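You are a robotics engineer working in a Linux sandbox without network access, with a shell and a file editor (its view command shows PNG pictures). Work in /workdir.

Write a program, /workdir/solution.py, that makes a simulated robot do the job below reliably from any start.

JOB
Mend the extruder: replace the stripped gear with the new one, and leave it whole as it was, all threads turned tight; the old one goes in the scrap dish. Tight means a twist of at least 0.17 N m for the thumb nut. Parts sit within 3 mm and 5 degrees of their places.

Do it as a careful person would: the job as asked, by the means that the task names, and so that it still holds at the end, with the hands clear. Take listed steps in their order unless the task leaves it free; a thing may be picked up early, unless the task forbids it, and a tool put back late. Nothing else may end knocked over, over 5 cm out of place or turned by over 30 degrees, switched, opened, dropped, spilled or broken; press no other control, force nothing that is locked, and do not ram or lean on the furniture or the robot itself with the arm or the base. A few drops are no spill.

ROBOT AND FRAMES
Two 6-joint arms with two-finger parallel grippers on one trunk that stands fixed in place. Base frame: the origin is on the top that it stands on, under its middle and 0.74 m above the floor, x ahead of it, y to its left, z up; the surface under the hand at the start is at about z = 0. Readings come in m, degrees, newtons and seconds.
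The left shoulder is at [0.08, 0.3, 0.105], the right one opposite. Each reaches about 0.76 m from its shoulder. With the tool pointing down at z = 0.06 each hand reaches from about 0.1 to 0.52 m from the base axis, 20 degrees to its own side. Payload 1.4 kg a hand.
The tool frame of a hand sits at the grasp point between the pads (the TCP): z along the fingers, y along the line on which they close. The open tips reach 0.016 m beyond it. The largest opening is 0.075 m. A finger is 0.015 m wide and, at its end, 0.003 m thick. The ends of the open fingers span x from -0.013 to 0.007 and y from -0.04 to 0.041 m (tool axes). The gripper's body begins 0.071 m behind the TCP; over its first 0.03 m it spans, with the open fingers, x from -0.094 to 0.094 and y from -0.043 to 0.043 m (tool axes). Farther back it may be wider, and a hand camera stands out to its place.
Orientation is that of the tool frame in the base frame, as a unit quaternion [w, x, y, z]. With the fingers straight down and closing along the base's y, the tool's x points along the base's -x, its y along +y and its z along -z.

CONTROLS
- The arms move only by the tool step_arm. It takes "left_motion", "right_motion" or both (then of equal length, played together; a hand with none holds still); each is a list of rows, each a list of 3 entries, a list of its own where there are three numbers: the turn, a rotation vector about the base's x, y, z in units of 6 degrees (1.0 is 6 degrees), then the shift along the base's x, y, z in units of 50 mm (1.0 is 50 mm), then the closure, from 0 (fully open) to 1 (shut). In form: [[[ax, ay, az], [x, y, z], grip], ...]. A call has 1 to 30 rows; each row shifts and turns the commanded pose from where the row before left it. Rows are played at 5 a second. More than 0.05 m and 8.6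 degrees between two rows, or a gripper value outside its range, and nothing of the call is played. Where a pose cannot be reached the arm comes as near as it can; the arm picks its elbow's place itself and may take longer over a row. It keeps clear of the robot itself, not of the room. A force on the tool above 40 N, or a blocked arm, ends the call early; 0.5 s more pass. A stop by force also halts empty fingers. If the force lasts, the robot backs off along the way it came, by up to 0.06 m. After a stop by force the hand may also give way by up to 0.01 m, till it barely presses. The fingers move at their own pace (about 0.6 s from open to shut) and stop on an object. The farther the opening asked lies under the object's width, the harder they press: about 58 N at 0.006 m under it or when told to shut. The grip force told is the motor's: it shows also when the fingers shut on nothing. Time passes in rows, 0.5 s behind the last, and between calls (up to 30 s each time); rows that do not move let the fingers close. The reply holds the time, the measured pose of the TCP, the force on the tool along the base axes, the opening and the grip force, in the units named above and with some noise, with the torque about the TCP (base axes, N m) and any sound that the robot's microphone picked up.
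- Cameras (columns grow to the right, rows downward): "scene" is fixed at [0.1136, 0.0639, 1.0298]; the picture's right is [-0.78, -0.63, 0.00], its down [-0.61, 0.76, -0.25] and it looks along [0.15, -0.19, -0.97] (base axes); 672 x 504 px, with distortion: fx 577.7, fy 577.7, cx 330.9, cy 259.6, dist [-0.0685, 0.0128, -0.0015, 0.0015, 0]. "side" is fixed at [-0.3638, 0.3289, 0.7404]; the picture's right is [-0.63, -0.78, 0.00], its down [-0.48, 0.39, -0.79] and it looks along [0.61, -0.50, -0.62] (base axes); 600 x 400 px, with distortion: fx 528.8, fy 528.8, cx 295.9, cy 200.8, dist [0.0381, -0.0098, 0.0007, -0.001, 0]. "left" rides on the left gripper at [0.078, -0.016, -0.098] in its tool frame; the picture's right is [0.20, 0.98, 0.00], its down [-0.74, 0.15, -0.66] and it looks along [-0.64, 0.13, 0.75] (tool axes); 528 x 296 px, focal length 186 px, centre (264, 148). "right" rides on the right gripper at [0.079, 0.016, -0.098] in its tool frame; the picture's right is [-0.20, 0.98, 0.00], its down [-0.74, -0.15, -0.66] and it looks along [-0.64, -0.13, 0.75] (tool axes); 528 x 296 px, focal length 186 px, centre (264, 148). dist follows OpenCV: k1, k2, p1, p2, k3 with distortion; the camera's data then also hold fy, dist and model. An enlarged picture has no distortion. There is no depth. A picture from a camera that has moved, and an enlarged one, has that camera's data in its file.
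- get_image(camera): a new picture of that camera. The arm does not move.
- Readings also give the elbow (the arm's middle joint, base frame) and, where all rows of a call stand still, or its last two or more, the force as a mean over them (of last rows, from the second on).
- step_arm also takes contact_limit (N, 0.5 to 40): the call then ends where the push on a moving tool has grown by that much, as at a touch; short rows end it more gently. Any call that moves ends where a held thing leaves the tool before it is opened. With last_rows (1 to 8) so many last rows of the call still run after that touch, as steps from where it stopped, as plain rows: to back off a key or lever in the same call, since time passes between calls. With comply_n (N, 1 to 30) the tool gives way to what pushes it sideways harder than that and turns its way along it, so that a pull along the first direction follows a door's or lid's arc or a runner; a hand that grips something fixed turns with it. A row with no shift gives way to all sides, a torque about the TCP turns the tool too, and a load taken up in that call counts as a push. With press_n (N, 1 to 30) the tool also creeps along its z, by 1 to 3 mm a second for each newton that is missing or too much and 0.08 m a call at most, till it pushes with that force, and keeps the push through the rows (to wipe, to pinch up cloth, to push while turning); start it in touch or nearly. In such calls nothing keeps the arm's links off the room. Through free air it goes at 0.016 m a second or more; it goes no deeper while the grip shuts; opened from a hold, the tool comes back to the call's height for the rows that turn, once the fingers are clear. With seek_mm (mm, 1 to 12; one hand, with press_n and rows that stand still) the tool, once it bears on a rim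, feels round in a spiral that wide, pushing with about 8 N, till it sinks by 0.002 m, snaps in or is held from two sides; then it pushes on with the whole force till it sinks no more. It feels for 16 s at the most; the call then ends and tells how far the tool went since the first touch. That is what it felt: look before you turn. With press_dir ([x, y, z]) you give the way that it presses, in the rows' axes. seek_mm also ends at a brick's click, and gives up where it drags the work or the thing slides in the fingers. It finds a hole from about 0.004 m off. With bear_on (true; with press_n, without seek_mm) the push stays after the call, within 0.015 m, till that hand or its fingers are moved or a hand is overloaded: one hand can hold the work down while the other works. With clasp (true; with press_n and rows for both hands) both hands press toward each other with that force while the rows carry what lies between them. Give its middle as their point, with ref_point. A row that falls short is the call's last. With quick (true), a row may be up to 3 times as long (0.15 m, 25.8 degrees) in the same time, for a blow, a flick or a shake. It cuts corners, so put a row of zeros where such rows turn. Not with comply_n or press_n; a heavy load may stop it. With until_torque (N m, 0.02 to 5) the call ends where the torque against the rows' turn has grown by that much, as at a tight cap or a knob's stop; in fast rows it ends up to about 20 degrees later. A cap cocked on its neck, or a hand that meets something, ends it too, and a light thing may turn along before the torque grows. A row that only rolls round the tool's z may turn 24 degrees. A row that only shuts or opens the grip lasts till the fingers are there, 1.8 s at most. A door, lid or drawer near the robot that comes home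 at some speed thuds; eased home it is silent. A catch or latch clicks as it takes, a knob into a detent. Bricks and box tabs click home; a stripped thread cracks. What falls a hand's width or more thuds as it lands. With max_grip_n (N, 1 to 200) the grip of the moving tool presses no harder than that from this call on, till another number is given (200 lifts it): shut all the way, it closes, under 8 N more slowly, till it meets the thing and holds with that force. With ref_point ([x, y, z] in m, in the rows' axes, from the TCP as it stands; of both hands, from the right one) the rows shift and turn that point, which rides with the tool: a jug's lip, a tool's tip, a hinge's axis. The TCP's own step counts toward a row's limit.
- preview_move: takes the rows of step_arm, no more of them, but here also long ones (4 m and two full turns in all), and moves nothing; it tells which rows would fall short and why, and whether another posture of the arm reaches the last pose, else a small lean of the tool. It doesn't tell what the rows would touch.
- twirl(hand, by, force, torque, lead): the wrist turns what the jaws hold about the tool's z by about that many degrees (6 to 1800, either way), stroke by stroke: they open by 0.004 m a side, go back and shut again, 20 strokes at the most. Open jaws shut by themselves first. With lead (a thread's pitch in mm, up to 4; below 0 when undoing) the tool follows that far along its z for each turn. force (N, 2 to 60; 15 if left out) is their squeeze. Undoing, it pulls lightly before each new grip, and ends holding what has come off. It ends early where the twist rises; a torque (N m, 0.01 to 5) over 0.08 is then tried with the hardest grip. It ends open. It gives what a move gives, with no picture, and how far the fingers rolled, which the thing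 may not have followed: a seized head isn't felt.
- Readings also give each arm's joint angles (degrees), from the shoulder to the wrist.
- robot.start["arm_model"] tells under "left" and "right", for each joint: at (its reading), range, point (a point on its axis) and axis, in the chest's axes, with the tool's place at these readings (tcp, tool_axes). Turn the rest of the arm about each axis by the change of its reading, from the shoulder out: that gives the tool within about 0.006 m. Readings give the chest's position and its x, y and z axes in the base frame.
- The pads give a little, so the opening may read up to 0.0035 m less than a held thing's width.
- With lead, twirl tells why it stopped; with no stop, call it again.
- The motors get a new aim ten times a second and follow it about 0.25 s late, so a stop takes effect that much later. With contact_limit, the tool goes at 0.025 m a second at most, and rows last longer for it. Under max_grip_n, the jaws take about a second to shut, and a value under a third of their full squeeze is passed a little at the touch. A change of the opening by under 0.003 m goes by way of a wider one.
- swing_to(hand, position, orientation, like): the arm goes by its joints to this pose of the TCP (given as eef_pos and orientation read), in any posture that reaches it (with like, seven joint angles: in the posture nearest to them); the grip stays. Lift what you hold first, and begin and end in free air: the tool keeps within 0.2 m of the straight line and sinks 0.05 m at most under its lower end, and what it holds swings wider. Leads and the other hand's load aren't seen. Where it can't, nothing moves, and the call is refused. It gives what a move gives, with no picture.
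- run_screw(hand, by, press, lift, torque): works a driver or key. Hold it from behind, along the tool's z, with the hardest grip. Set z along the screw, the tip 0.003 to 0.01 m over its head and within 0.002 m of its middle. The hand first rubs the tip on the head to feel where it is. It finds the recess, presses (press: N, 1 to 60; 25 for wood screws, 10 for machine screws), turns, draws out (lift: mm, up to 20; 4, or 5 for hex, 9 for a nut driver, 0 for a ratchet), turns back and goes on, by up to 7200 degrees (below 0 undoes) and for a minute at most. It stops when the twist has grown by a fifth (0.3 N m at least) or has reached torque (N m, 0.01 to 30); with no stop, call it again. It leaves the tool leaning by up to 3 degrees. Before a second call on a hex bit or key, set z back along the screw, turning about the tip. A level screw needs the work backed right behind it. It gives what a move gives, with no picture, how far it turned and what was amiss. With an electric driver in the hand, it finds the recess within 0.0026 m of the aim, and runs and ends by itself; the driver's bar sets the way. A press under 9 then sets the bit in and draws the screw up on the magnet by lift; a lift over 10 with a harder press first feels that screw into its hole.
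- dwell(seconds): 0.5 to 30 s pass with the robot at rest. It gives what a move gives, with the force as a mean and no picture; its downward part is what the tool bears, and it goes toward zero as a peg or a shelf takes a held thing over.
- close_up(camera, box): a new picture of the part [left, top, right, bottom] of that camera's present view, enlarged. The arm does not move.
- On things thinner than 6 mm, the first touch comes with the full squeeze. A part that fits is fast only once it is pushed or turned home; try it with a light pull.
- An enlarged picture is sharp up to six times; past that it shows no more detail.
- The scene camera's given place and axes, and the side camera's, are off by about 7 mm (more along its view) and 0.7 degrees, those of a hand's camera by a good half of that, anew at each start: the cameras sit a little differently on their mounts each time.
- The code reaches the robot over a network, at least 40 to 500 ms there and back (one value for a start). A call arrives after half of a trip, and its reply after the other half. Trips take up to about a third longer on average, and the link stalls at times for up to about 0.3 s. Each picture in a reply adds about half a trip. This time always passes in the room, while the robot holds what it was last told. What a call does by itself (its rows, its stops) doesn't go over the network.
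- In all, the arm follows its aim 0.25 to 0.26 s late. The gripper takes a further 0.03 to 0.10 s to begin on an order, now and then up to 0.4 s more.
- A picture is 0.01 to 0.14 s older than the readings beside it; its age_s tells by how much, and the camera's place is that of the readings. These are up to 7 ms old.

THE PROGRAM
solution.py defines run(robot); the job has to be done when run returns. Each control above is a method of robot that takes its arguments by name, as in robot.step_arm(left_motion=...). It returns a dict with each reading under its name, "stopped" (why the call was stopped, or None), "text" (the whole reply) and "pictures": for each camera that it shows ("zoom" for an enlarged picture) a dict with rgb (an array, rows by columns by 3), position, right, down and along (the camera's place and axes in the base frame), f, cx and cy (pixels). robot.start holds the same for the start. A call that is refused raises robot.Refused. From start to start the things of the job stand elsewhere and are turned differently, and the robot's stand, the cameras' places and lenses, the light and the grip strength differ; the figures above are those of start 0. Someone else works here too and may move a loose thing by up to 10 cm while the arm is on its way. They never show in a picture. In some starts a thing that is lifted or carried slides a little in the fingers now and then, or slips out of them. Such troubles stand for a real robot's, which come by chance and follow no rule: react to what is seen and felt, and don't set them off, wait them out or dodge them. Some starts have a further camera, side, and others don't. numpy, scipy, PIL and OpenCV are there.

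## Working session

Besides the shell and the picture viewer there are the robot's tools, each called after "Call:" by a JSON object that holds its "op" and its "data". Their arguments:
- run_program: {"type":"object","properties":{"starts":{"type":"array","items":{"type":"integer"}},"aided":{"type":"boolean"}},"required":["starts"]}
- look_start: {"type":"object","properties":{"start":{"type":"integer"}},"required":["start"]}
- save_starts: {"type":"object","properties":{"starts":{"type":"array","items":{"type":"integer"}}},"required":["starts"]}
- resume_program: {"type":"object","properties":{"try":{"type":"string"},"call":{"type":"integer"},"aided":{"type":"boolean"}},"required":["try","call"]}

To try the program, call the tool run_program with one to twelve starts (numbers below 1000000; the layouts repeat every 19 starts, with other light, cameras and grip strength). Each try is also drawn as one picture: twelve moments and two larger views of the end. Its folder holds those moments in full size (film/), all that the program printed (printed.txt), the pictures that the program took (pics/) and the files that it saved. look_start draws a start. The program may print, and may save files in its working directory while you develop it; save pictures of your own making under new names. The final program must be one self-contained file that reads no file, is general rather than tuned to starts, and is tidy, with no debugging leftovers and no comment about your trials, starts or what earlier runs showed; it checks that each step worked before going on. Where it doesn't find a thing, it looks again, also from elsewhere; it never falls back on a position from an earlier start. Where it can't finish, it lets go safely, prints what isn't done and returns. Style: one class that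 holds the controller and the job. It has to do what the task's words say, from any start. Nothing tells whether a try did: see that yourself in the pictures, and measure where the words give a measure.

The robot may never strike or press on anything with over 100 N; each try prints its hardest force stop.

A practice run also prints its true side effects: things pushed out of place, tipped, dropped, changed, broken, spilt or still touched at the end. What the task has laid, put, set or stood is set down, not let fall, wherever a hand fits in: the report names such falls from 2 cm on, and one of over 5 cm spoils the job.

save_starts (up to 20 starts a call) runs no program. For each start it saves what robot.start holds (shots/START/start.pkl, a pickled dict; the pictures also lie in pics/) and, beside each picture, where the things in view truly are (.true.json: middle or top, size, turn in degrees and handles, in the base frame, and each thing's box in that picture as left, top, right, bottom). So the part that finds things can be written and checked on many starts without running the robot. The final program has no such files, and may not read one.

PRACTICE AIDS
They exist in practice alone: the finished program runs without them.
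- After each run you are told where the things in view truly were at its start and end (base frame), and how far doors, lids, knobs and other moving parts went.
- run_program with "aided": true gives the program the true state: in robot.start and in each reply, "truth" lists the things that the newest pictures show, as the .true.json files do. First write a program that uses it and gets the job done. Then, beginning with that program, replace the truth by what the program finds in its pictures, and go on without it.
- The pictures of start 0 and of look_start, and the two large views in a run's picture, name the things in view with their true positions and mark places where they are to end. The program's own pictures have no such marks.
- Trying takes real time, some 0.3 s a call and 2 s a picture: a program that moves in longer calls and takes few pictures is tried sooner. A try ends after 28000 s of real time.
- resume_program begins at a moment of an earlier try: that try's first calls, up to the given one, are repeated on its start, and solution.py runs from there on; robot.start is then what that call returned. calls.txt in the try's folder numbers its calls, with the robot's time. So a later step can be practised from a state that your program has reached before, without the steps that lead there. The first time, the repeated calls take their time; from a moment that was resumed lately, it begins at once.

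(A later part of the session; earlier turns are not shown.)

```bash
cd /workdir/dev && wc -l src/*.py && cat src/10_head.py && cat src/45_find.py
```

```text
  394 src/10_head.py
  247 src/20_arm.py
  114 src/30_fit.py
  185 src/40_see.py
  207 src/45_find.py
  250 src/50_plan.py
  272 src/60_handle.py
  185 src/70_job.py
    2 src/90_run.py
 1856 total
"""Replace the stripped gear of the extruder and build it up again.

The arms' readings are some millimetres and degrees off, so every fine move is
guided by the hand camera: the outlines of known shapes are fitted to its
pictures, and each fit of the extruder also corrects a model of that arm.
Lengths are in metres, poses are 4 x 4 matrices, and the world frame is the one
in which the scene camera sees the table.
"""
from collections import namedtuple
from contextlib import suppress
from functools import lru_cache
from types import SimpleNamespace

import cv2
import numpy as np
from scipy.spatial import ConvexHull
from scipy.spatial.transform import Rotation

# An upright box (half sizes a, b) or cylinder (radius a, b None) from z0 to z1, perhaps with
# some teeth of some depth. Solids without `edges` only hide what lies behind them.
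Solid = namedtuple("Solid", "x y a b z0 z1 edges teeth depth", defaults=(True, 0, 0))

# A kind of part: its shape standing on z = 0; the height of the grasp point over its foot, and its
# width there; how far over its seat it meets its pin, and how far at most once it has slid home;
# the tilts at which it may come to rest after a fall; and, if its heading matters, the headings
# at which it can be gripped.
Kind = namedtuple("Kind", "solids grip width pin home rests rolls")
COVER = Kind([Solid(0, 0, 0.068, 0.022, 0, 0.010)], 0.0177, 0.044, 0.025, 0.0015, (), (0, 180))
NUT = Kind([Solid(0, 0, 0.01256, None, 0.0049, 0.0134), Solid(0, 0, 0.0065, None, 0, 0.0049)],
           0.021, 0.025, 0.011, 0.0078, (39, 90, 180), ())
KNOB = Kind([Solid(0, 0, 0.013, None, 0.0002, 0.0138, teeth=12, depth=0.00077),
             Solid(0, 0, 0.01164, None, 0.0136, 0.0171)], 0.018, 0.025, 0.013, 0.0018, (90, 180), range(0, 360, 10))
GEAR = Kind([Solid(0, 0, 0.0192, None, 0.0006, 0.0095, teeth=46, depth=0.0018),
             Solid(0, 0, 0.00795, None, 0.0095, 0.0198), Solid(0, 0, 0.00274, None, 0.0194, 0.0195)],
            0.027, 0.0155, 0.021, 0.0018, (90, 136, 180), ())

STUD_X, SHAFT_X, AXLE_X = 0.056, -0.009, 0.015
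# Each part's kind, its colour, and its seat in the extruder's frame as x and z.
PARTS = {
    "feed knob": (KNOB, "teal", SHAFT_X, 0.094),
    "first thumb nut": (NUT, "warm", -STUD_X, 0.092),
    "second thumb nut": (NUT, "warm", STUD_X, 0.092),
    "cover": (COVER, "warm", 0.0, 0.082),
    "stripped gear": (GEAR, "warm", AXLE_X, 0.059),
    "new gear": (GEAR, "white", AXLE_X, 0.059),
}
# The extruder's foot, deck, motor, legs, fittings, pinion, shaft and studs.
FRAME = [
    Solid(0, 0, 0.085, 0.035, 0.0039, 0.004),
    Solid(0, 0, 0.0677, 0.022, 0.0507, 0.0557),
    Solid(SHAFT_X, 0, 0.021, 0.021, 0.010, 0.050, False),
    *(Solid(x, 0, 0.005, 0.022, 0.004, 0.050, False) for x in (-0.054, 0.054)),
    Solid(0.012, 0, 0.005, 0.037, 0.042, 0.052, False),
    Solid(SHAFT_X, 0, 0.0075, None, 0.058, 0.067, False),
    Solid(SHAFT_X, 0, 0.0024, None, 0.069, 0.1068),
    *(Solid(x, 0, 0.0024, None, 0.082, 0.1025) for x in (-STUD_X, STUD_X)),
]
# What lies under the cover: its two posts, and the gear's axle and washer.
INSIDE = [
    *(Solid(x, 0, 0.0078, None, 0.0565, 0.0817) for x in (-STUD_X, STUD_X)),
    Solid(AXLE_X, 0, 0.0023, None, 0.059, 0.0785),
    Solid(AXLE_X, 0, 0.007, None, 0.0585, 0.059),
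]
DISH, DISH_FLOOR = Solid(0, 0, 0.055, 0.045, 0, 0.025), 0.004
DISH_WALLS = [*(Solid(x, 0, 0.002, 0.045, 0, 0.025) for x in (-0.053, 0.053)),
              *(Solid(0, y, 0.055, 0.002, 0, 0.025) for y in (-0.043, 0.043))]
# The leaflet's easel from the side, as y and z of its foot, top and back, and half its width.
EASEL, EASEL_HALF = np.array([(-0.0965, 0), (0.06, 0.265), (0.0965, 0)]), 0.21
# Its sheet, and the sheet's pose on it.
SHEET, SHEET_MIDDLE, SHEET_SLOPE = Solid(0, 0, EASEL_HALF, 0.154, -0.0002, 0), (0, *EASEL[:2].mean(0)), 59.4
TABLE_GREEN = np.array([0.39, 0.52, 0.42], np.float32)

# The studs' pitch, the length of thread that a nut runs down, and how far a gear keeps off its axle
# while it passes the top of the shaft.
PITCH, THREAD, SIDESTEP = 0.0008, 0.0043, 0.007
# The twist to which a nut is turned and the least that is accepted, both with room for the
# wrist's friction over the 0.17 N m that make it tight.
TIGHT, TIGHT_ENOUGH = 0.40, 0.29

# Sections of a finger in tool axes: z, least x, greatest x, thickness.
FINGER = [(0.016, -0.005, 0.0065, 0.003), (-0.006, -0.026, 0.007, 0.008), (-0.032, -0.053, 0.008, 0.021),
          (-0.048, -0.092, 0.008, 0.042), (-0.068, -0.092, 0.008, 0.042)]
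FINGERTIP, PAD = np.array([0.0058, 0, 0.0155]), np.array([0, 0, 0.01])
# The carriage, wrist, camera stalk and camera as boxes: least x, greatest x, half width, two z.
HAND = [(-0.095, 0.008, 0.05, -0.052, -0.105), (-0.08, -0.012, 0.034, -0.105, -0.22),
        (-0.012, 0.064, 0.018, -0.106, -0.128), (0.064, 0.096, 0.03, -0.086, -0.125)]
FULL_OPENING = 0.075
# How far the fingers can lean back and forward before the hand comes too near the table.
LEANS = -32, 43
JOINTS = [0, 1, 3, 4, 5, 6]
# The play in each joint, and all that is unknown of an arm at first (see make_arm).
PLAY = np.radians([0.2, 0.12, 0.12, 0.25, 0.3, 0.3])
FIRST_DOUBT = np.diag(np.r_[np.radians([1.5, 1.2, 1.2, 2.5, 2.5, 3.0]), 0.012, 0.012,
                            [0.001] * 3, np.radians([0.4] * 3), PLAY] ** 2)
DOWN = np.diag([-1.0, 1.0, -1.0])


class Trouble(Exception):
    """A step did not work."""


class Unseen(Trouble):
    """A held part is not made out."""


def turn(vector):
    return Rotation.from_rotvec(vector).as_matrix()


def turn_vector(matrix):
    return Rotation.from_matrix(matrix).as_rotvec()


def about_z(degrees):
    return turn([0, 0, np.radians(degrees)])


def about_y(degrees):
    return turn([0, np.radians(degrees), 0])


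def pose(rotation=None, position=(0, 0, 0)):
    result = np.eye(4)
    result[:3, 3] = position
    if rotation is not None:
        result[:3, :3] = rotation
    return result


def shift(x=0.0, y=0.0, z=0.0):
    return pose(None, (x, y, z))


def inverse(t):
    return pose(t[:3, :3].T, -t[:3, :3].T @ t[:3, 3])


def apply(t, points):
    return np.asarray(points) @ t[:3, :3].T + t[:3, 3]


def small_pose(step):
    """The pose for a shift step[:3] and a turn step[3:]."""
    return pose(turn(step[3:]), step[:3])


def pose_step(t):
    return np.r_[t[:3, 3], turn_vector(t[:3, :3])]


def difference(goal, now):
    """Shift and turn, in the outer frame's axes, that lead from one pose to another."""
    return np.r_[goal[:3, 3] - now[:3, 3], turn_vector(goal[:3, :3] @ now[:3, :3].T)]


def heading(t):
    return np.degrees(np.arctan2(-t[0, 1], t[1, 1]))


def tilt(t):
    return np.degrees(np.arccos(min(1.0, abs(t[2, 2]))))


def pointing_down(position, yaw, lean=0):
    """A tool's pose with the fingers down, or leaning forward from there by some degrees."""
    return pose(about_z(yaw) @ about_y(-lean) @ DOWN, position)


def turned(degrees):
    return pose(about_z(degrees))


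def spread(position, degrees):
    """A 6 x 6 covariance of a pose from its standard deviations."""
    return np.diag(np.r_[np.broadcast_to(position, 3), np.radians(np.broadcast_to(degrees, 3))] ** 2)


def rates_of(function, count):
    """How a pose that depends on some numbers moves, in its own frame, with each of them."""
    here = inverse(function(np.zeros(count)))
    return np.transpose([pose_step(here @ function(1e-5 * unit)) / 1e-5 for unit in np.eye(count)])


def moved_about(point, step, t):
    """A pose after a shift and a turn about a point, in the outer frame's axes."""
    return shift(*point) @ small_pose(step) @ shift(*-point) @ t


def doubt_about(point, doubt, t, kind):
    """The doubt of a part's pose in its own frame, from that of its motion about a point.
    Where its teeth stand is in doubt as well."""
    slope, teeth = rates_of(lambda step: moved_about(point, step, t), 6), kind.solids[0].teeth
    return slope @ doubt @ slope.T + spread(0, [0, 0, 150 / teeth if teeth else 0])


def swung(in_hand, degrees):
    """A part's pose in the hand after it has swung between the pads."""
    return moved_about(PAD, np.radians([0, 0, 0, 0, degrees, 0]), in_hand)


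def excess_lean(in_hand):
    """By how much more than they can the fingers would have to lean to stand a part upright."""
    lean = np.degrees(np.arctan2(-in_hand[0, 2], -in_hand[2, 2]))
    return lean - np.clip(lean, *LEANS)


def righted(in_hand):
    return swung(in_hand, -excess_lean(in_hand))


def girth(part):
    """How wide a part is where it is gripped; one that has fallen is gripped by its rim."""
    rim = part.solids[0]
    return 2 * rim.a - rim.depth if part.fell else part.kind.width


def placed(solids, x, z, edges=True):
    return [s._replace(x=s.x + x, z0=s.z0 + z, z1=s.z1 + z, edges=s.edges and edges) for s in solids]


def corners(solid):
    if solid.b is None:
        angles = np.arange(12) * np.pi / 6
        ring = solid.a * np.c_[np.cos(angles), np.sin(angles)]
    else:
        ring = np.array([[-1, -1], [1, -1], [1, 1], [-1, 1]]) * [solid.a, solid.b]
    return np.array([(solid.x + x, solid.y + y, z) for z in (solid.z0, solid.z1) for x, y in ring])


def points_of(solids):
    return np.vstack([corners(solid) for solid in solids])


def skin(first, second, spacing=0.01):
    """Points on the surface of the body between two level rectangles (z, x0, x1, y0, y1)."""
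    ends = np.array([first, second])
    sizes = np.ptp(ends[:, 0]), (ends[:, 2] - ends[:, 1]).max(), (ends[:, 4] - ends[:, 3]).max()
    grid = np.stack(np.meshgrid(*(np.linspace(0, 1, int(size / spacing) + 2) for size in sizes)), -1).reshape(-1, 3)
    w, u, v = grid[((grid == 0) | (grid == 1)).any(1)].T
    z, x0, x1, y0, y1 = (ends[0] + w[:, None] * (ends[1] - ends[0])).T
    return np.c_[x0 + u * (x1 - x0), y0 + v * (y1 - y0), z]


def solid_skin(solid):
    sides = -solid.a, solid.a, -(solid.b or solid.a), solid.b or solid.a
    points = skin((solid.z0, *sides), (solid.z1, *sides), 0.008)
    if solid.b is None:
        points[:, :2] *= solid.a / np.maximum(np.hypot(*points[:, :2].T), solid.a)[:, None]
    return points


def faces(points):
    """The planes that bound the convex hull of some points."""
    return np.unique(ConvexHull(points).equations.round(7), axis=0)


@lru_cache(maxsize=256)
def solid_faces(solid):
    return faces(corners(solid))


def gaps(bodies, points):
    """How far each point lies, at least, from the nearest of some convex bodies."""
    planes = np.vstack(bodies)
    firsts = np.cumsum([0, *map(len, bodies[:-1])])
    return np.maximum.reduceat(points @ planes[:, :3].T + planes[:, 3], firsts, axis=1).min(1)


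def hidden(planes, eye, points, grow):
    """Which points a convex body, grown a little, hides from the eye."""
    rays = points - eye
    rate = rays @ planes[:, :3].T
    room = grow - planes[:, 3] - planes[:, :3] @ eye
    cross = room / np.where(np.abs(rate) < 1e-9, 1e-9, rate)
    enter = np.where(rate < -1e-9, cross, 0).max(1)
    leave = np.where(rate < -1e-9, 1, cross).min(1)
    return (enter < leave) & (enter < 1 - 3 * grow / np.linalg.norm(rays, axis=1))


def tooth_outline(solid, eye, spacing):
    """Rows of point and tangent along the wavy rims of a toothed cylinder."""
    count = 4 * solid.teeth * max(1, round(np.pi * solid.a / solid.teeth / spacing / 2))
    angles = np.arange(count) * 2 * np.pi / count
    outward = np.c_[np.cos(angles), np.sin(angles), 0 * angles]
    sunk = solid.depth * (1 - np.cos(solid.teeth * angles)) / 2
    slant = solid.depth * solid.teeth * np.sin(solid.teeth * angles) / 2 / solid.a
    tangents = (np.cross((0, 0, 1), outward) - slant[:, None] * outward) / np.hypot(1, slant)[:, None]
    rim = (solid.a - sunk)[:, None] * outward + (solid.x, solid.y, 0)
    facing = (((eye - rim) * outward).sum(1) > 0) & (np.abs(slant) < 1) & (sunk < 0.0015)
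    return np.vstack([np.c_[rim + (0, 0, z), tangents][facing | seen]
                      for z, seen in ((solid.z1, eye[2] > solid.z1), (solid.z0, eye[2] < solid.z0))])


def outline(solid, eye, spacing):
    """Rows of point and tangent along the edges that face the eye."""
    if solid.teeth:
        return tooth_outline(solid, eye, spacing)
    if solid.b is None:
        angles = np.linspace(0, 2 * np.pi, max(12, int(2 * np.pi * solid.a / spacing)), endpoint=False)
        normals = np.c_[np.cos(angles), np.sin(angles)]
        rim = solid.a * normals
    else:
        sides = []
        for normal, depth, half in (((1, 0), solid.a, solid.b), ((0, 1), solid.b, solid.a),
                                    ((-1, 0), solid.a, solid.b), ((0, -1), solid.b, solid.a)):
            for along in np.arange(spacing / 2 - half, half, spacing):
                sides.append((*normal, depth * normal[0] - along * normal[1], depth * normal[1] + along * normal[0]))
        normals, rim = np.hsplit(np.array(sides), 2)
    rim = rim + (solid.x, solid.y)
    facing = ((eye[:2] - rim) * normals).sum(1) > 0
    zero = np.zeros(len(rim))
    rows = [np.c_[rim, zero + z, -normals[:, 1], normals[:, 0], zero][facing | seen]
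            for z, seen in ((solid.z1, eye[2] > solid.z1), (solid.z0, eye[2] < solid.z0))]
    if solid.b is None:
        for i in np.flatnonzero(facing != np.roll(facing, 1)):
            normal = normals[i] + normals[i - 1]
            normal /= np.linalg.norm(normal)
            rows += [[(*((solid.x, solid.y) + solid.a * normal), z, 0, 0, 1)]
                     for z in np.arange(solid.z0 + spacing / 2, solid.z1, spacing)]
    return np.vstack(rows)


def camera_pose(picture):
    axes = np.c_[picture["right"], picture["down"], picture["along"]]
    return pose(Rotation.from_matrix(axes).as_matrix(), picture["position"])


def pixels(picture, points):
    """Where points, given in the camera's frame, show in a picture."""
    depth = np.maximum(points[..., 2:], 1e-3)
    return points[..., :2] / depth * picture["f"] + (picture["cx"] - 0.5, picture["cy"] - 0.5)


def sample(image, places):
    places = places.astype(np.float32)
    return cv2.remap(image, places[..., 0], places[..., 1], cv2.INTER_LINEAR, borderMode=cv2.BORDER_REPLICATE)


def in_picture(picture, places, margin=2):
    rows, columns = picture["rgb"].shape[:2]
    return ((places >= margin) & (places < (columns - 1 - margin, rows - 1 - margin))).all(-1)


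def colour_gains(picture):
    """What undoes a camera's colour cast. The greenest of all that is pale in a wide view is the table."""
    image = cv2.GaussianBlur(picture["rgb"].astype(np.float32) / 255, (0, 0), 2).reshape(-1, 3)
    pale = image[(image.min(1) > 0.55 * image.max(1)) & (image[:, 1] > 0.2)]
    greenness = pale[:, 1] ** 2 / pale[:, 0] / pale[:, 2]
    return TABLE_GREEN / np.median(pale[greenness >= np.percentile(greenness, 75)], axis=0)


def colours(picture):
    """Masks of the colours that tell the things apart, balanced by the table's green."""
    image = cv2.GaussianBlur(picture["rgb"].astype(np.float32) / 255 * picture["gains"], (0, 0), 0.7)
    red, green, blue = cv2.split(image)
    table = (green > 1.1 * red) & (green > 1.06 * blue) & (green > 0.15) & (red > 0.5 * green)
    if table.mean() > 0.03:
        image *= TABLE_GREEN / np.median(image[table], axis=0)
    hue, strength, light = cv2.split(cv2.cvtColor(image, cv2.COLOR_RGB2HSV))
    masks = {
        "table": (hue > 95) & (hue < 165) & (strength > 0.15) & (strength < 0.5) & (light > 0.12),
        "white": (strength < 0.15) & (light > 0.42),
        "red": ((hue < 10) | (hue > 335)) & (strength > 0.4) & (light > 0.12),
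        "warm": (hue >= 10) & (hue < 85) & (strength > 0.38) & (light > 0.1),
        "teal": (hue > 165) & (hue < 210) & (strength > 0.45) & (light > 0.1),
    }
    return {name: mask.astype(np.float32) for name, mask in masks.items()}


def pattern(solid, hollow=0.0):
    """Points that show a solid's colour in a picture, and points just around it."""
    def ring(grown):
        if solid.b is None:
            rim = corners(solid._replace(a=solid.a + grown))[:12, :2]
        else:
            a, b = solid.a + grown, solid.b + grown
            rim = np.array([(u * a, v * b) for u in np.linspace(-1, 1, 7) for v in np.linspace(-1, 1, 5)
                            if 1 in (abs(u), abs(v))])
        return np.c_[rim, np.full(len(rim), (solid.z0 + solid.z1) / 2)]

    depth = (solid.b or solid.a) - hollow
    return np.vstack([ring(-0.002), ring(-0.6 * depth)]), np.vstack([ring(0.004), ring(0.009)])


def easel_pattern():
    """Points on the leaflet's sheet, and points just past its foot and sides."""
    def sheet(across, up):
        return [(u * EASEL_HALF, *(EASEL[0] + v * (EASEL[1] - EASEL[0]))) for u in across for v in up]

    across = np.linspace(-0.97, 0.97, 9)
    return (np.array(sheet(across, (0.02, 0.1, 0.3, 0.6, 0.9))),
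            np.array(sheet(across, (-0.02, -0.07)) + sheet((-1.12, -1.04, 1.04, 1.12), (0.05, 0.15, 0.3))))


    # Finding things by their colours

    def scene_picture(self, around=None):
        """The scene camera's picture without distortion, enlarged around a point if one is given."""
        whole = self.robot.start["pictures"]["scene"]
        size = np.array(whole["rgb"].shape[1::-1])
        box = np.r_[0, 0, size]
        if around is not None:
            middle = np.clip(pixels(whole, apply(inverse(camera_pose(whole)), around)), size / 8, size * 7 / 8)
            box = np.r_[middle - size / 8, middle + size / 8]
        picture = self.robot.close_up(camera="scene", box=box.round().astype(int).tolist())["pictures"]["zoom"]
        return dict(picture, pose=camera_pose(picture), gains=self.gains["scene"])

    def bodies(self, without=None):
        """The corners of the convex bodies that are known to stand on the table."""
        shapes = [(self.dish.pose, DISH_WALLS)] * (without is not self.dish)
        if self.extruder is not None:
            shapes.append((self.extruder, FRAME + INSIDE))
            shapes += [(self.where(part), part.solids) for part in self.parts if part is not without]
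        bodies = [apply(where, corners(solid)) for where, solids in shapes if where is not None for solid in solids]
        if self.easel is not None:
            bodies.append(apply(self.easel, [(x, *side) for x in (-EASEL_HALF, EASEL_HALF) for side in EASEL]))
        return bodies

    def locate(self, picture, mask, ground, inside, around, allowed):
        """Search for the level pose at which a pattern fits a mask best, with `ground` about it.
        `allowed` tells which rows of x, y and heading may be. Returns the pose and its score."""
        rows, columns = np.nonzero(mask > 0.5)
        if len(rows) < 20:
            return None, 0.0
        pick = self.random.integers(len(rows), size=20000)
        rays = np.c_[columns[pick] + 0.5 - picture["cx"], rows[pick] + 0.5 - picture["cy"],
                     np.full(len(pick), picture["f"])] @ picture["pose"][:3, :3].T
        eye, view = picture["pose"][:3, 3], inverse(picture["pose"])
        rays = rays[rays[:, 2] < 0]
        draws = np.c_[eye[:2] + rays[:, :2] * (inside[:, 2].mean() - eye[2]) / rays[:, 2:],
                      self.random.uniform(-np.pi, np.pi, len(rays))]
        draws = draws[allowed(draws)][:5000]
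        if not len(draws):
            return None, 0.0
        layers = cv2.copyMakeBorder(cv2.GaussianBlur(np.dstack([mask, ground]), (0, 0), 0.8), 1, 1, 1, 1,
                                    cv2.BORDER_CONSTANT, value=(0, 0))
        x, y, z = np.vstack([inside, around]).T
        size = np.abs(inside[:, :2]).max()
        for width in (0.25, 0.12, 0.06, 0.03, 0.015, 0):
            cos, sin = np.cos(draws[:, 2:]), np.sin(draws[:, 2:])
            points = np.stack(np.broadcast_arrays(draws[:, :1] + cos * x - sin * y,
                                                  draws[:, 1:2] + sin * x + cos * y, z), -1)
            seen = sample(layers, pixels(picture, apply(view, points)) + 1)
            (colour, bare), (spill, floor) = seen[:, :len(inside)].mean(1).T, seen[:, len(inside):].mean(1).T
            unseen = np.maximum(1 - colour - bare, 0)
            score = (colour + 0.35 * unseen) * (1 - spill) * (0.6 + 0.4 * floor) * allowed(draws)
            best = draws[np.argsort(-score)[:50]]
            draws = np.vstack([best, np.repeat(best, 20, 0) + self.random.normal(0, width, (20 * len(best), 3))
                               * (size, size, 1)])
        return pose(turn([0, 0, best[0, 2]]), (*best[0, :2], 0)), score.max()

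    @staticmethod
    def before_robot(draws):
        return (draws[:, 0] > -0.02) & (draws[:, 0] < 0.62) & (np.abs(draws[:, 1]) < 0.6)

    @staticmethod
    def unhidden(picture, mask, bodies):
        """A mask without the places at which some bodies show."""
        mask = mask.copy()
        for body in bodies:
            seen = apply(inverse(picture["pose"]), body)
            if seen[:, 2].max() > 0.01:
                cv2.fillConvexPoly(mask, cv2.convexHull(np.clip(pixels(picture, seen), -2e4, 2e4).astype(np.int32)), 0)
        return mask

    def arm_bodies(self):
        """The corners of convex bodies that enclose the arms as they stand."""
        bodies, ball = [], corners(Solid(0, 0, 0.055, None, -0.04, 0.06))
        for arm in self.arms:
            tool = self.tool(arm)
            joints = arm.points[0], self.state[arm.name + "_elbow"], apply(tool, (-0.044, 0, -0.24))
            bodies += [np.vstack([ball + a, ball + b]) for a, b in zip(joints, joints[1:])]
            bodies.append(apply(tool, self.hand_points(self.width(arm))))
        return bodies

    @staticmethod
    def on_table(picture, seen_as):
        """The level pose on the table that looks most like a pose in a camera's frame."""
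        seen, eye = picture["pose"] @ seen_as, picture["pose"][:3, 3]
        return pose(about_z(heading(seen)), eye + (seen[:3, 3] - eye) * eye[2] / (eye[2] - seen[2, 3]))

    def find_extruder(self, picture):
        """Find the extruder in a picture of the scene. Its colours suggest places, and its outline decides."""
        masks, arms = colours(picture), self.arm_bodies()
        cover, best = self.unhidden(picture, np.maximum(masks["warm"], masks["teal"]), arms), 0.5
        self.extruder = None
        for _ in range(6):
            where, score = self.locate(picture, cover, 1 - masks["white"],
                                       *(apply(self.cover.seat, points) for points in self.cover.pattern),
                                       self.before_robot)
            if score < 0.3 or best > 0.65:
                break
            close = self.scene_picture(apply(where, (0, 0, 0.06)))
            view, teal = inverse(close["pose"]), colours(close)["teal"]
            knob = apply(self.knob.seat, self.knob.pattern[0])
            where = max((where, where @ turned(180)),
                        key=lambda each: sample(teal, pixels(close, apply(view @ each, knob))[None]).mean())
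            found = self.fit(close, self.extruder_shape(), view @ where, spread([0.003, 0.003, 0.008], [0.7, 0.7, 2]))
            if hasattr(self,'notes'): self.notes.append((round(float(score),2),round(float(found.share),2)))
            if found.share > best:
                best, self.extruder = found.share, self.on_table(close, found.pose)
            cover = self.unhidden(picture, cover, [apply(where @ self.cover.seat, points_of(COVER.solids))])

    def find_easel(self, picture):
        """Find the leaflet's easel in a picture of the scene. The colours suggest a place for each way
        in which it may face the robot, and the outline of its sheet decides."""
        def allowed(draws):
            distance = np.hypot(*draws[:, :2].T)
            askew = (np.degrees(draws[:, 2] - np.arctan2(-draws[:, 0], draws[:, 1])) + 180) % 360 - 180
            return (draws[:, 0] > 0.1) & (distance > 0.3) & (distance < 0.8) & (np.abs(askew - facing) < 15)

        self.easel, best = None, 0.2
        masks, known, view = colours(picture), self.arm_bodies() + self.bodies(), inverse(picture["pose"])
        paper = self.unhidden(picture, np.maximum(masks["white"], 0.7 * (1 - masks["table"])), known)
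        table = self.unhidden(picture, masks["table"], known)
        screens = [faces(apply(view, body)) for body in self.arm_bodies()]
        sheet = pose(turn([np.radians(SHEET_SLOPE), 0, 0]), SHEET_MIDDLE)
        for facing in range(-60, 61, 20):
            where, score = self.locate(picture, paper, table, *easel_pattern(), allowed)
            if score < 0.3:
                continue
            doubt = doubt_about(where[:3, 3], spread([0.02, 0.02, 0.005], [0.5, 0.5, 3]), where @ sheet, COVER)
            found = self.fit(picture, [SHEET], view @ where @ sheet, doubt, screens)
            if hasattr(self,'notes'): self.notes.append((facing,round(float(score),2),round(float(found.share),2),getattr(found,'count',0)))
            if score * found.share > best:
                best, self.easel = score * found.share, self.on_table(picture, found.pose @ inverse(sheet))

    def floor_at(self, position):
        """The height of what a thing stands on there."""
        if self.dish.pose is None:
            return 0.0
        x, y, _ = np.abs(apply(inverse(self.dish.pose), position))
        return DISH_FLOOR if x < DISH.a and y < DISH.b else 0.0

    def spot(self, picture, thing):
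        """Look for a loose thing in a picture, and note where it lies. Returns whether it shows.
        It is taken to have stayed in its place unless the ground shows there, or it shows close by."""
        masks = colours(picture)
        mask = self.unhidden(picture, masks[thing.colour], self.bodies(without=thing))
        ground = masks["table"] if thing is self.dish else np.maximum(masks["table"], masks["red"])
        before, bare = thing.pose, 1.0
        if before is not None:
            places = pixels(picture, apply(inverse(picture["pose"]) @ before, thing.pattern[0]))
            colour, bare = (sample(np.dstack([mask, ground]), places[None])[0].T * in_picture(picture, places)).mean(1)
            if bare < 0.1:
                return colour > 0.3

        def allowed(draws):
            near = True if before is None else np.hypot(*(draws[:, :2] - before[:2, 3]).T) < 0.16
            return self.before_robot(draws) & near

        where, score = self.locate(picture, mask, ground, *thing.pattern, allowed)
        if score < 0.55:
            if bare > 0.6:
                thing.pose = None
            return False
        if thing is not self.dish:
            where = shift(z=self.floor_at(where[:3, 3])) @ where
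        change = (heading(where) - thing.heading + 90) % 180 - 90 if thing.kind in (None, COVER) else 0
        if before is None or np.linalg.norm(where[:2, 3] - before[:2, 3]) > 0.008 or abs(change) > 8:
            self.note_lying(thing, thing.heading + change, where[:3, 3])
        return True

    @staticmethod
    def note_lying(thing, yaw, position):
        thing.heading, thing.pose = yaw, pose(about_z(yaw), position)

    def look_round(self):
        """Note where the table is bare, and which of the things that lie about have been moved."""
        picture = self.scene_picture()
        self.bare = np.maximum(self.bare, colours(picture)["table"])
        lying = [thing for thing in (self.dish, *self.parts) if thing.pose is not None]
        for thing in lying:
            self.spot(picture, thing)
        for thing in lying:
            if thing.pose is None:
                self.find(thing)

    def find(self, thing):
        """Look for a thing whose place is not known, from more and more places."""
        for arm in self.arms:
            if not arm.resting and self.spot(self.hand_picture(arm), thing):
                return
        if self.spot(self.scene_picture(), thing):
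            return
        for arm in self.arms:
            self.go_to_rest(arm)
        if self.spot(self.scene_picture(), thing):
            return
        for arm in (self.worker, self.other(self.worker)):
            for radius, inward, roll in ((0.22, -25, 0), (0.22, 20, 0), (0.22, 65, 0), (0.3, 75, 60), (0.36, 45, -70),
                                         (0.36, 45, 0), (0.36, 45, 80), (0.3, 15, 70)):
                side = -np.sign(arm.points[0, 1])
                position = np.r_[arm.points[0, :2], 0.16] + about_z(side * inward) @ [radius, 0, 0]
                view = self.leaning(arm, pointing_down(position, side * (inward + roll)))
                if view is not None and self.clearance(arm, view, self.obstacles(arm)) > 0.025:
                    self.travel(arm, view)
                    if self.spot(self.hand_picture(arm), thing) or self.spot(self.scene_picture(), thing):
                        return
        raise Trouble(f"the {thing.name} is nowhere to be seen")
```

```bash
cd /workdir/dev && cat t10.py ed.py mk.sh && cat src/30_fit.py
```

```text
from t9 import *
import os
from multiprocessing import Pool
def one(n):
    d,T=start(n); t=time.process_time(); j=J(R(d)); j.sc=[]; p=j.scene_picture()
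    j.notes=[]; j.find_extruder(p); j.find_easel(p)
    j.spot(p,j.dish); j.spot(p,j.new_gear)
    def e(w,name,mod=360): return 'unseen' if name not in T else None if w is None else (*((w[:2,3]-T[name]['centre'][:2])*1000).round().astype(int).tolist(),round((heading(w)-T[name]['yaw']+mod/2)%mod-mod/2))
    r=dict(L=e(j.easel,'leaflet'),E=e(j.extruder,'extruder cover'),D=e(j.dish.pose,'scrap dish',180),G=e(j.new_gear.pose,'new gear',1))
    bad=[k for k,v in r.items() if v is None or (v!='unseen' and (np.hypot(*v[:2])>35 or abs(v[2])>(5 if k!='D' else 10)))]
    return n,bad,r,round(time.process_time()-t,1),getattr(j,'notes','')
if __name__=='__main__':
    ns=[int(a) for a in sys.argv[1:]] or sorted(map(int,os.listdir('/workdir/shots')))
    with Pool(2) as P: out=P.map(one,ns,1)
    pickle.dump(out,open('/tmp/t10.pkl','wb'))
    for o in out:
        if o[1] or sys.argv[1:]: print(*o)
    print(len(out),'mean cpu',np.mean([o[3] for o in out]).round(1))
def sub(f,a,b,n=1):
    s=open('/workdir/dev/src/'+f).read()
    assert s.count(a)==n,(f,a,s.count(a))
    open('/workdir/dev/src/'+f,'w').write(s.replace(a,b))
def rep(f,first,nxt,new):
    s=open('/workdir/dev/src/'+f).read()
    a=s.index(first); b=s.index(nxt,a+1) if nxt else len(s)
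    open('/workdir/dev/src/'+f,'w').write(s[:a]+new+s[b:])
H,A,F,S,D,P,N,J='10_head.py 20_arm.py 30_fit.py 40_see.py 45_find.py 50_plan.py 60_handle.py 70_job.py'.split()
#!/bin/bash
# usage: mk.sh [experiment file]
cd /workdir/dev
if [ -n "$1" ]; then cat src/[1-8]*.py dbg.py "$1" > ../solution.py; else cat src/*.py > ../solution.py; fi
python3 -m py_compile ../solution.py && rm -rf ../__pycache__
    # Fitting outlines to pictures

    @staticmethod
    def visible_edges(picture, solids, seen_as, screens):
        """Visible edge points of a shape: in its frame, in the picture, their normals
        there, and how they move in the picture with the shape's pose."""
        eye = inverse(seen_as)[:3, 3]
        spacing = float(np.clip(4 * np.linalg.norm(eye) / picture["f"], 0.0006, 0.002))
        bodies = [solid_faces(solid) for solid in solids]
        rows = []
        for i, solid in enumerate(solids):
            if solid.edges:
                part = outline(solid, eye, spacing)
                for j, body in enumerate(bodies):
                    if j != i:
                        part = part[~hidden(body, eye, part[:, :3], 0.0005)]
                rows.append(part)
        rows = np.vstack(rows)
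        for screen in screens:
            rows = rows[~hidden(screen, np.zeros(3), apply(seen_as, rows[:, :3]), 0.0007)]
        rows = rows[in_picture(picture, pixels(picture, apply(seen_as, rows[:, :3])))]
        points = rows[:, :3]

        def moved(by):
            return (pixels(picture, apply(seen_as, points + 1e-5 * by)) - places) / 1e-5

        places = pixels(picture, apply(seen_as, points))
        tangents = moved(rows[:, 3:])
        normals = tangents[:, ::-1] * (1, -1) / (np.linalg.norm(tangents, axis=1, keepdims=True) + 1e-9)
        rates = np.stack([moved(axis) for axis in np.eye(3)]
                         + [moved(np.cross(axis, points)) for axis in np.eye(3)], -1)
        return places, normals, rates

    @staticmethod
    def nearest_edges(image, places, normals, reach):
        """Distance along each normal to the likeliest edge, and how clear that edge is."""
        steps = np.arange(-reach - 2, reach + 2.01, 0.5)
        line = places[:, None] + steps[:, None] * normals[:, None]
        sideways = normals[:, None, ::-1] * (1, -1)
        profile = sum(sample(image, line + k * sideways) for k in (-1.5, 0, 1.5)) / 3
        change = np.linalg.norm(profile[:, 4:] - profile[:, :-4], axis=2)
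        before, here, after = change[:, :-2], change[:, 1:-1], change[:, 2:]
        steps = steps[3:-3]
        score = ((here >= before) & (here > after)) * np.sqrt(np.minimum(here, 60)) * np.exp(-(steps / reach) ** 2)
        best = np.arange(len(places)), score.argmax(1)
        bend = np.minimum(before[best] - 2 * here[best] + after[best], -1e-6)
        distance = steps[best[1]] + np.clip(0.25 * (before[best] - after[best]) / bend, -0.5, 0.5)
        return distance, np.clip((here[best] - 4) / 16, 0, 1) * (score[best] > 0)

    def likely_steps(self, image, places, normals, rates, doubt):
        """Search the poses that the doubt allows for those whose outline lies on edges."""
        pick = np.linspace(0, len(places) - 1, min(len(places), 200)).astype(int)
        places, normals, rates = places[pick], normals[pick], rates[pick]
        gx, gy = (cv2.Sobel(image, cv2.CV_32F, *d) / 8 for d in ((1, 0), (0, 1)))
        tensor = np.dstack([(gx * gx).sum(2), (gx * gy).sum(2), (gy * gy).sum(2)])
        tensor /= (tensor[..., :1] + tensor[..., 2:]) + 40
        weights = np.c_[normals[:, 0] ** 2 - 0.3, 2 * normals[:, 0] * normals[:, 1], normals[:, 1] ** 2 - 0.3]
        root = np.linalg.cholesky(doubt)
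        extent = np.sqrt(((rates @ root) ** 2).sum((1, 2)).mean())
        draws, width = np.zeros((1, 6)), 1.2
        while True:
            blur = max(1.0, extent * width / 6)
            field = cv2.GaussianBlur(tensor, (0, 0), blur)
            draws = draws[self.random.integers(len(draws), size=1500)] + self.random.normal(0, width, (1500, 6))
            where = places + np.einsum("pik,nk->npi", rates @ root, draws)
            score = (sample(field, where) * weights).sum(2).mean(1) * np.exp(-0.004 * (draws ** 2).sum(1))
            draws = draws[np.argsort(-score)[:60]]
            if blur == 1.0:
                return draws[[0, 15, 40]] @ root.T
            width *= 0.5

    def refine(self, picture, image, solids, seen_as, step, doubt, screens):
        """Draw a shape's outline onto the edges near it, beginning a step away from `seen_as`."""
        unit, prior = max(1.0, picture["f"] / 600), np.linalg.inv(doubt)
        for reach in (5, 4, 3, 2, 2):
            places, normals, rates = self.visible_edges(picture, solids, seen_as @ small_pose(step), screens)
            if len(places) < 20:
                return SimpleNamespace(share=0.0, merit=-np.inf)
            distance, clarity = self.nearest_edges(image, places, normals, reach * unit)
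            slope = np.einsum("pi,pik->pk", normals, rates)
            change = np.zeros(6)
            for _ in range(5):
                miss = (distance - slope @ change) / unit
                weight = clarity / (1 + (miss / (0.3 * reach)) ** 2) ** 2 / unit ** 2
                information = slope.T @ (slope * weight[:, None])
                change = np.linalg.solve(information + prior, slope.T @ (weight * distance) - prior @ step)
            step = step + change
        return SimpleNamespace(
            pose=seen_as @ small_pose(step), information=information, count=len(places),
            share=np.mean((np.abs(miss) < 1.2) & (clarity > 0.15)),
            merit=np.mean(np.minimum(1, 2 * clarity) / (1 + miss ** 2)) - 0.002 * step @ prior @ step)

    def fit(self, picture, solids, seen_as, doubt, screens=()):
        """Fit a shape to a picture, starting from its pose `seen_as` in the camera's frame.

        Returns the better pose, the information that the picture holds on it, and the
        share of the outline that lies on edges.
        """
        image = cv2.GaussianBlur(picture["rgb"].astype(np.float32), (0, 0), 0.8)
        best = SimpleNamespace(share=0.0, merit=-np.inf)
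        places, normals, rates = self.visible_edges(picture, solids, seen_as, screens)
        if len(places) < 20:
            return best
        for _ in range(2):
            for step in [np.zeros(6), *self.likely_steps(image, places, normals, rates, doubt)]:
                best = max(best, self.refine(picture, image, solids, seen_as, step, doubt, screens),
                           key=lambda found: found.merit)
            if best.share > 0.85:
                break
        if best.share and solids[0].teeth:
            tooth = 360 / solids[0].teeth
            best.pose = best.pose @ turned(-tooth * round(heading(inverse(seen_as) @ best.pose) / tooth))
        return best
```

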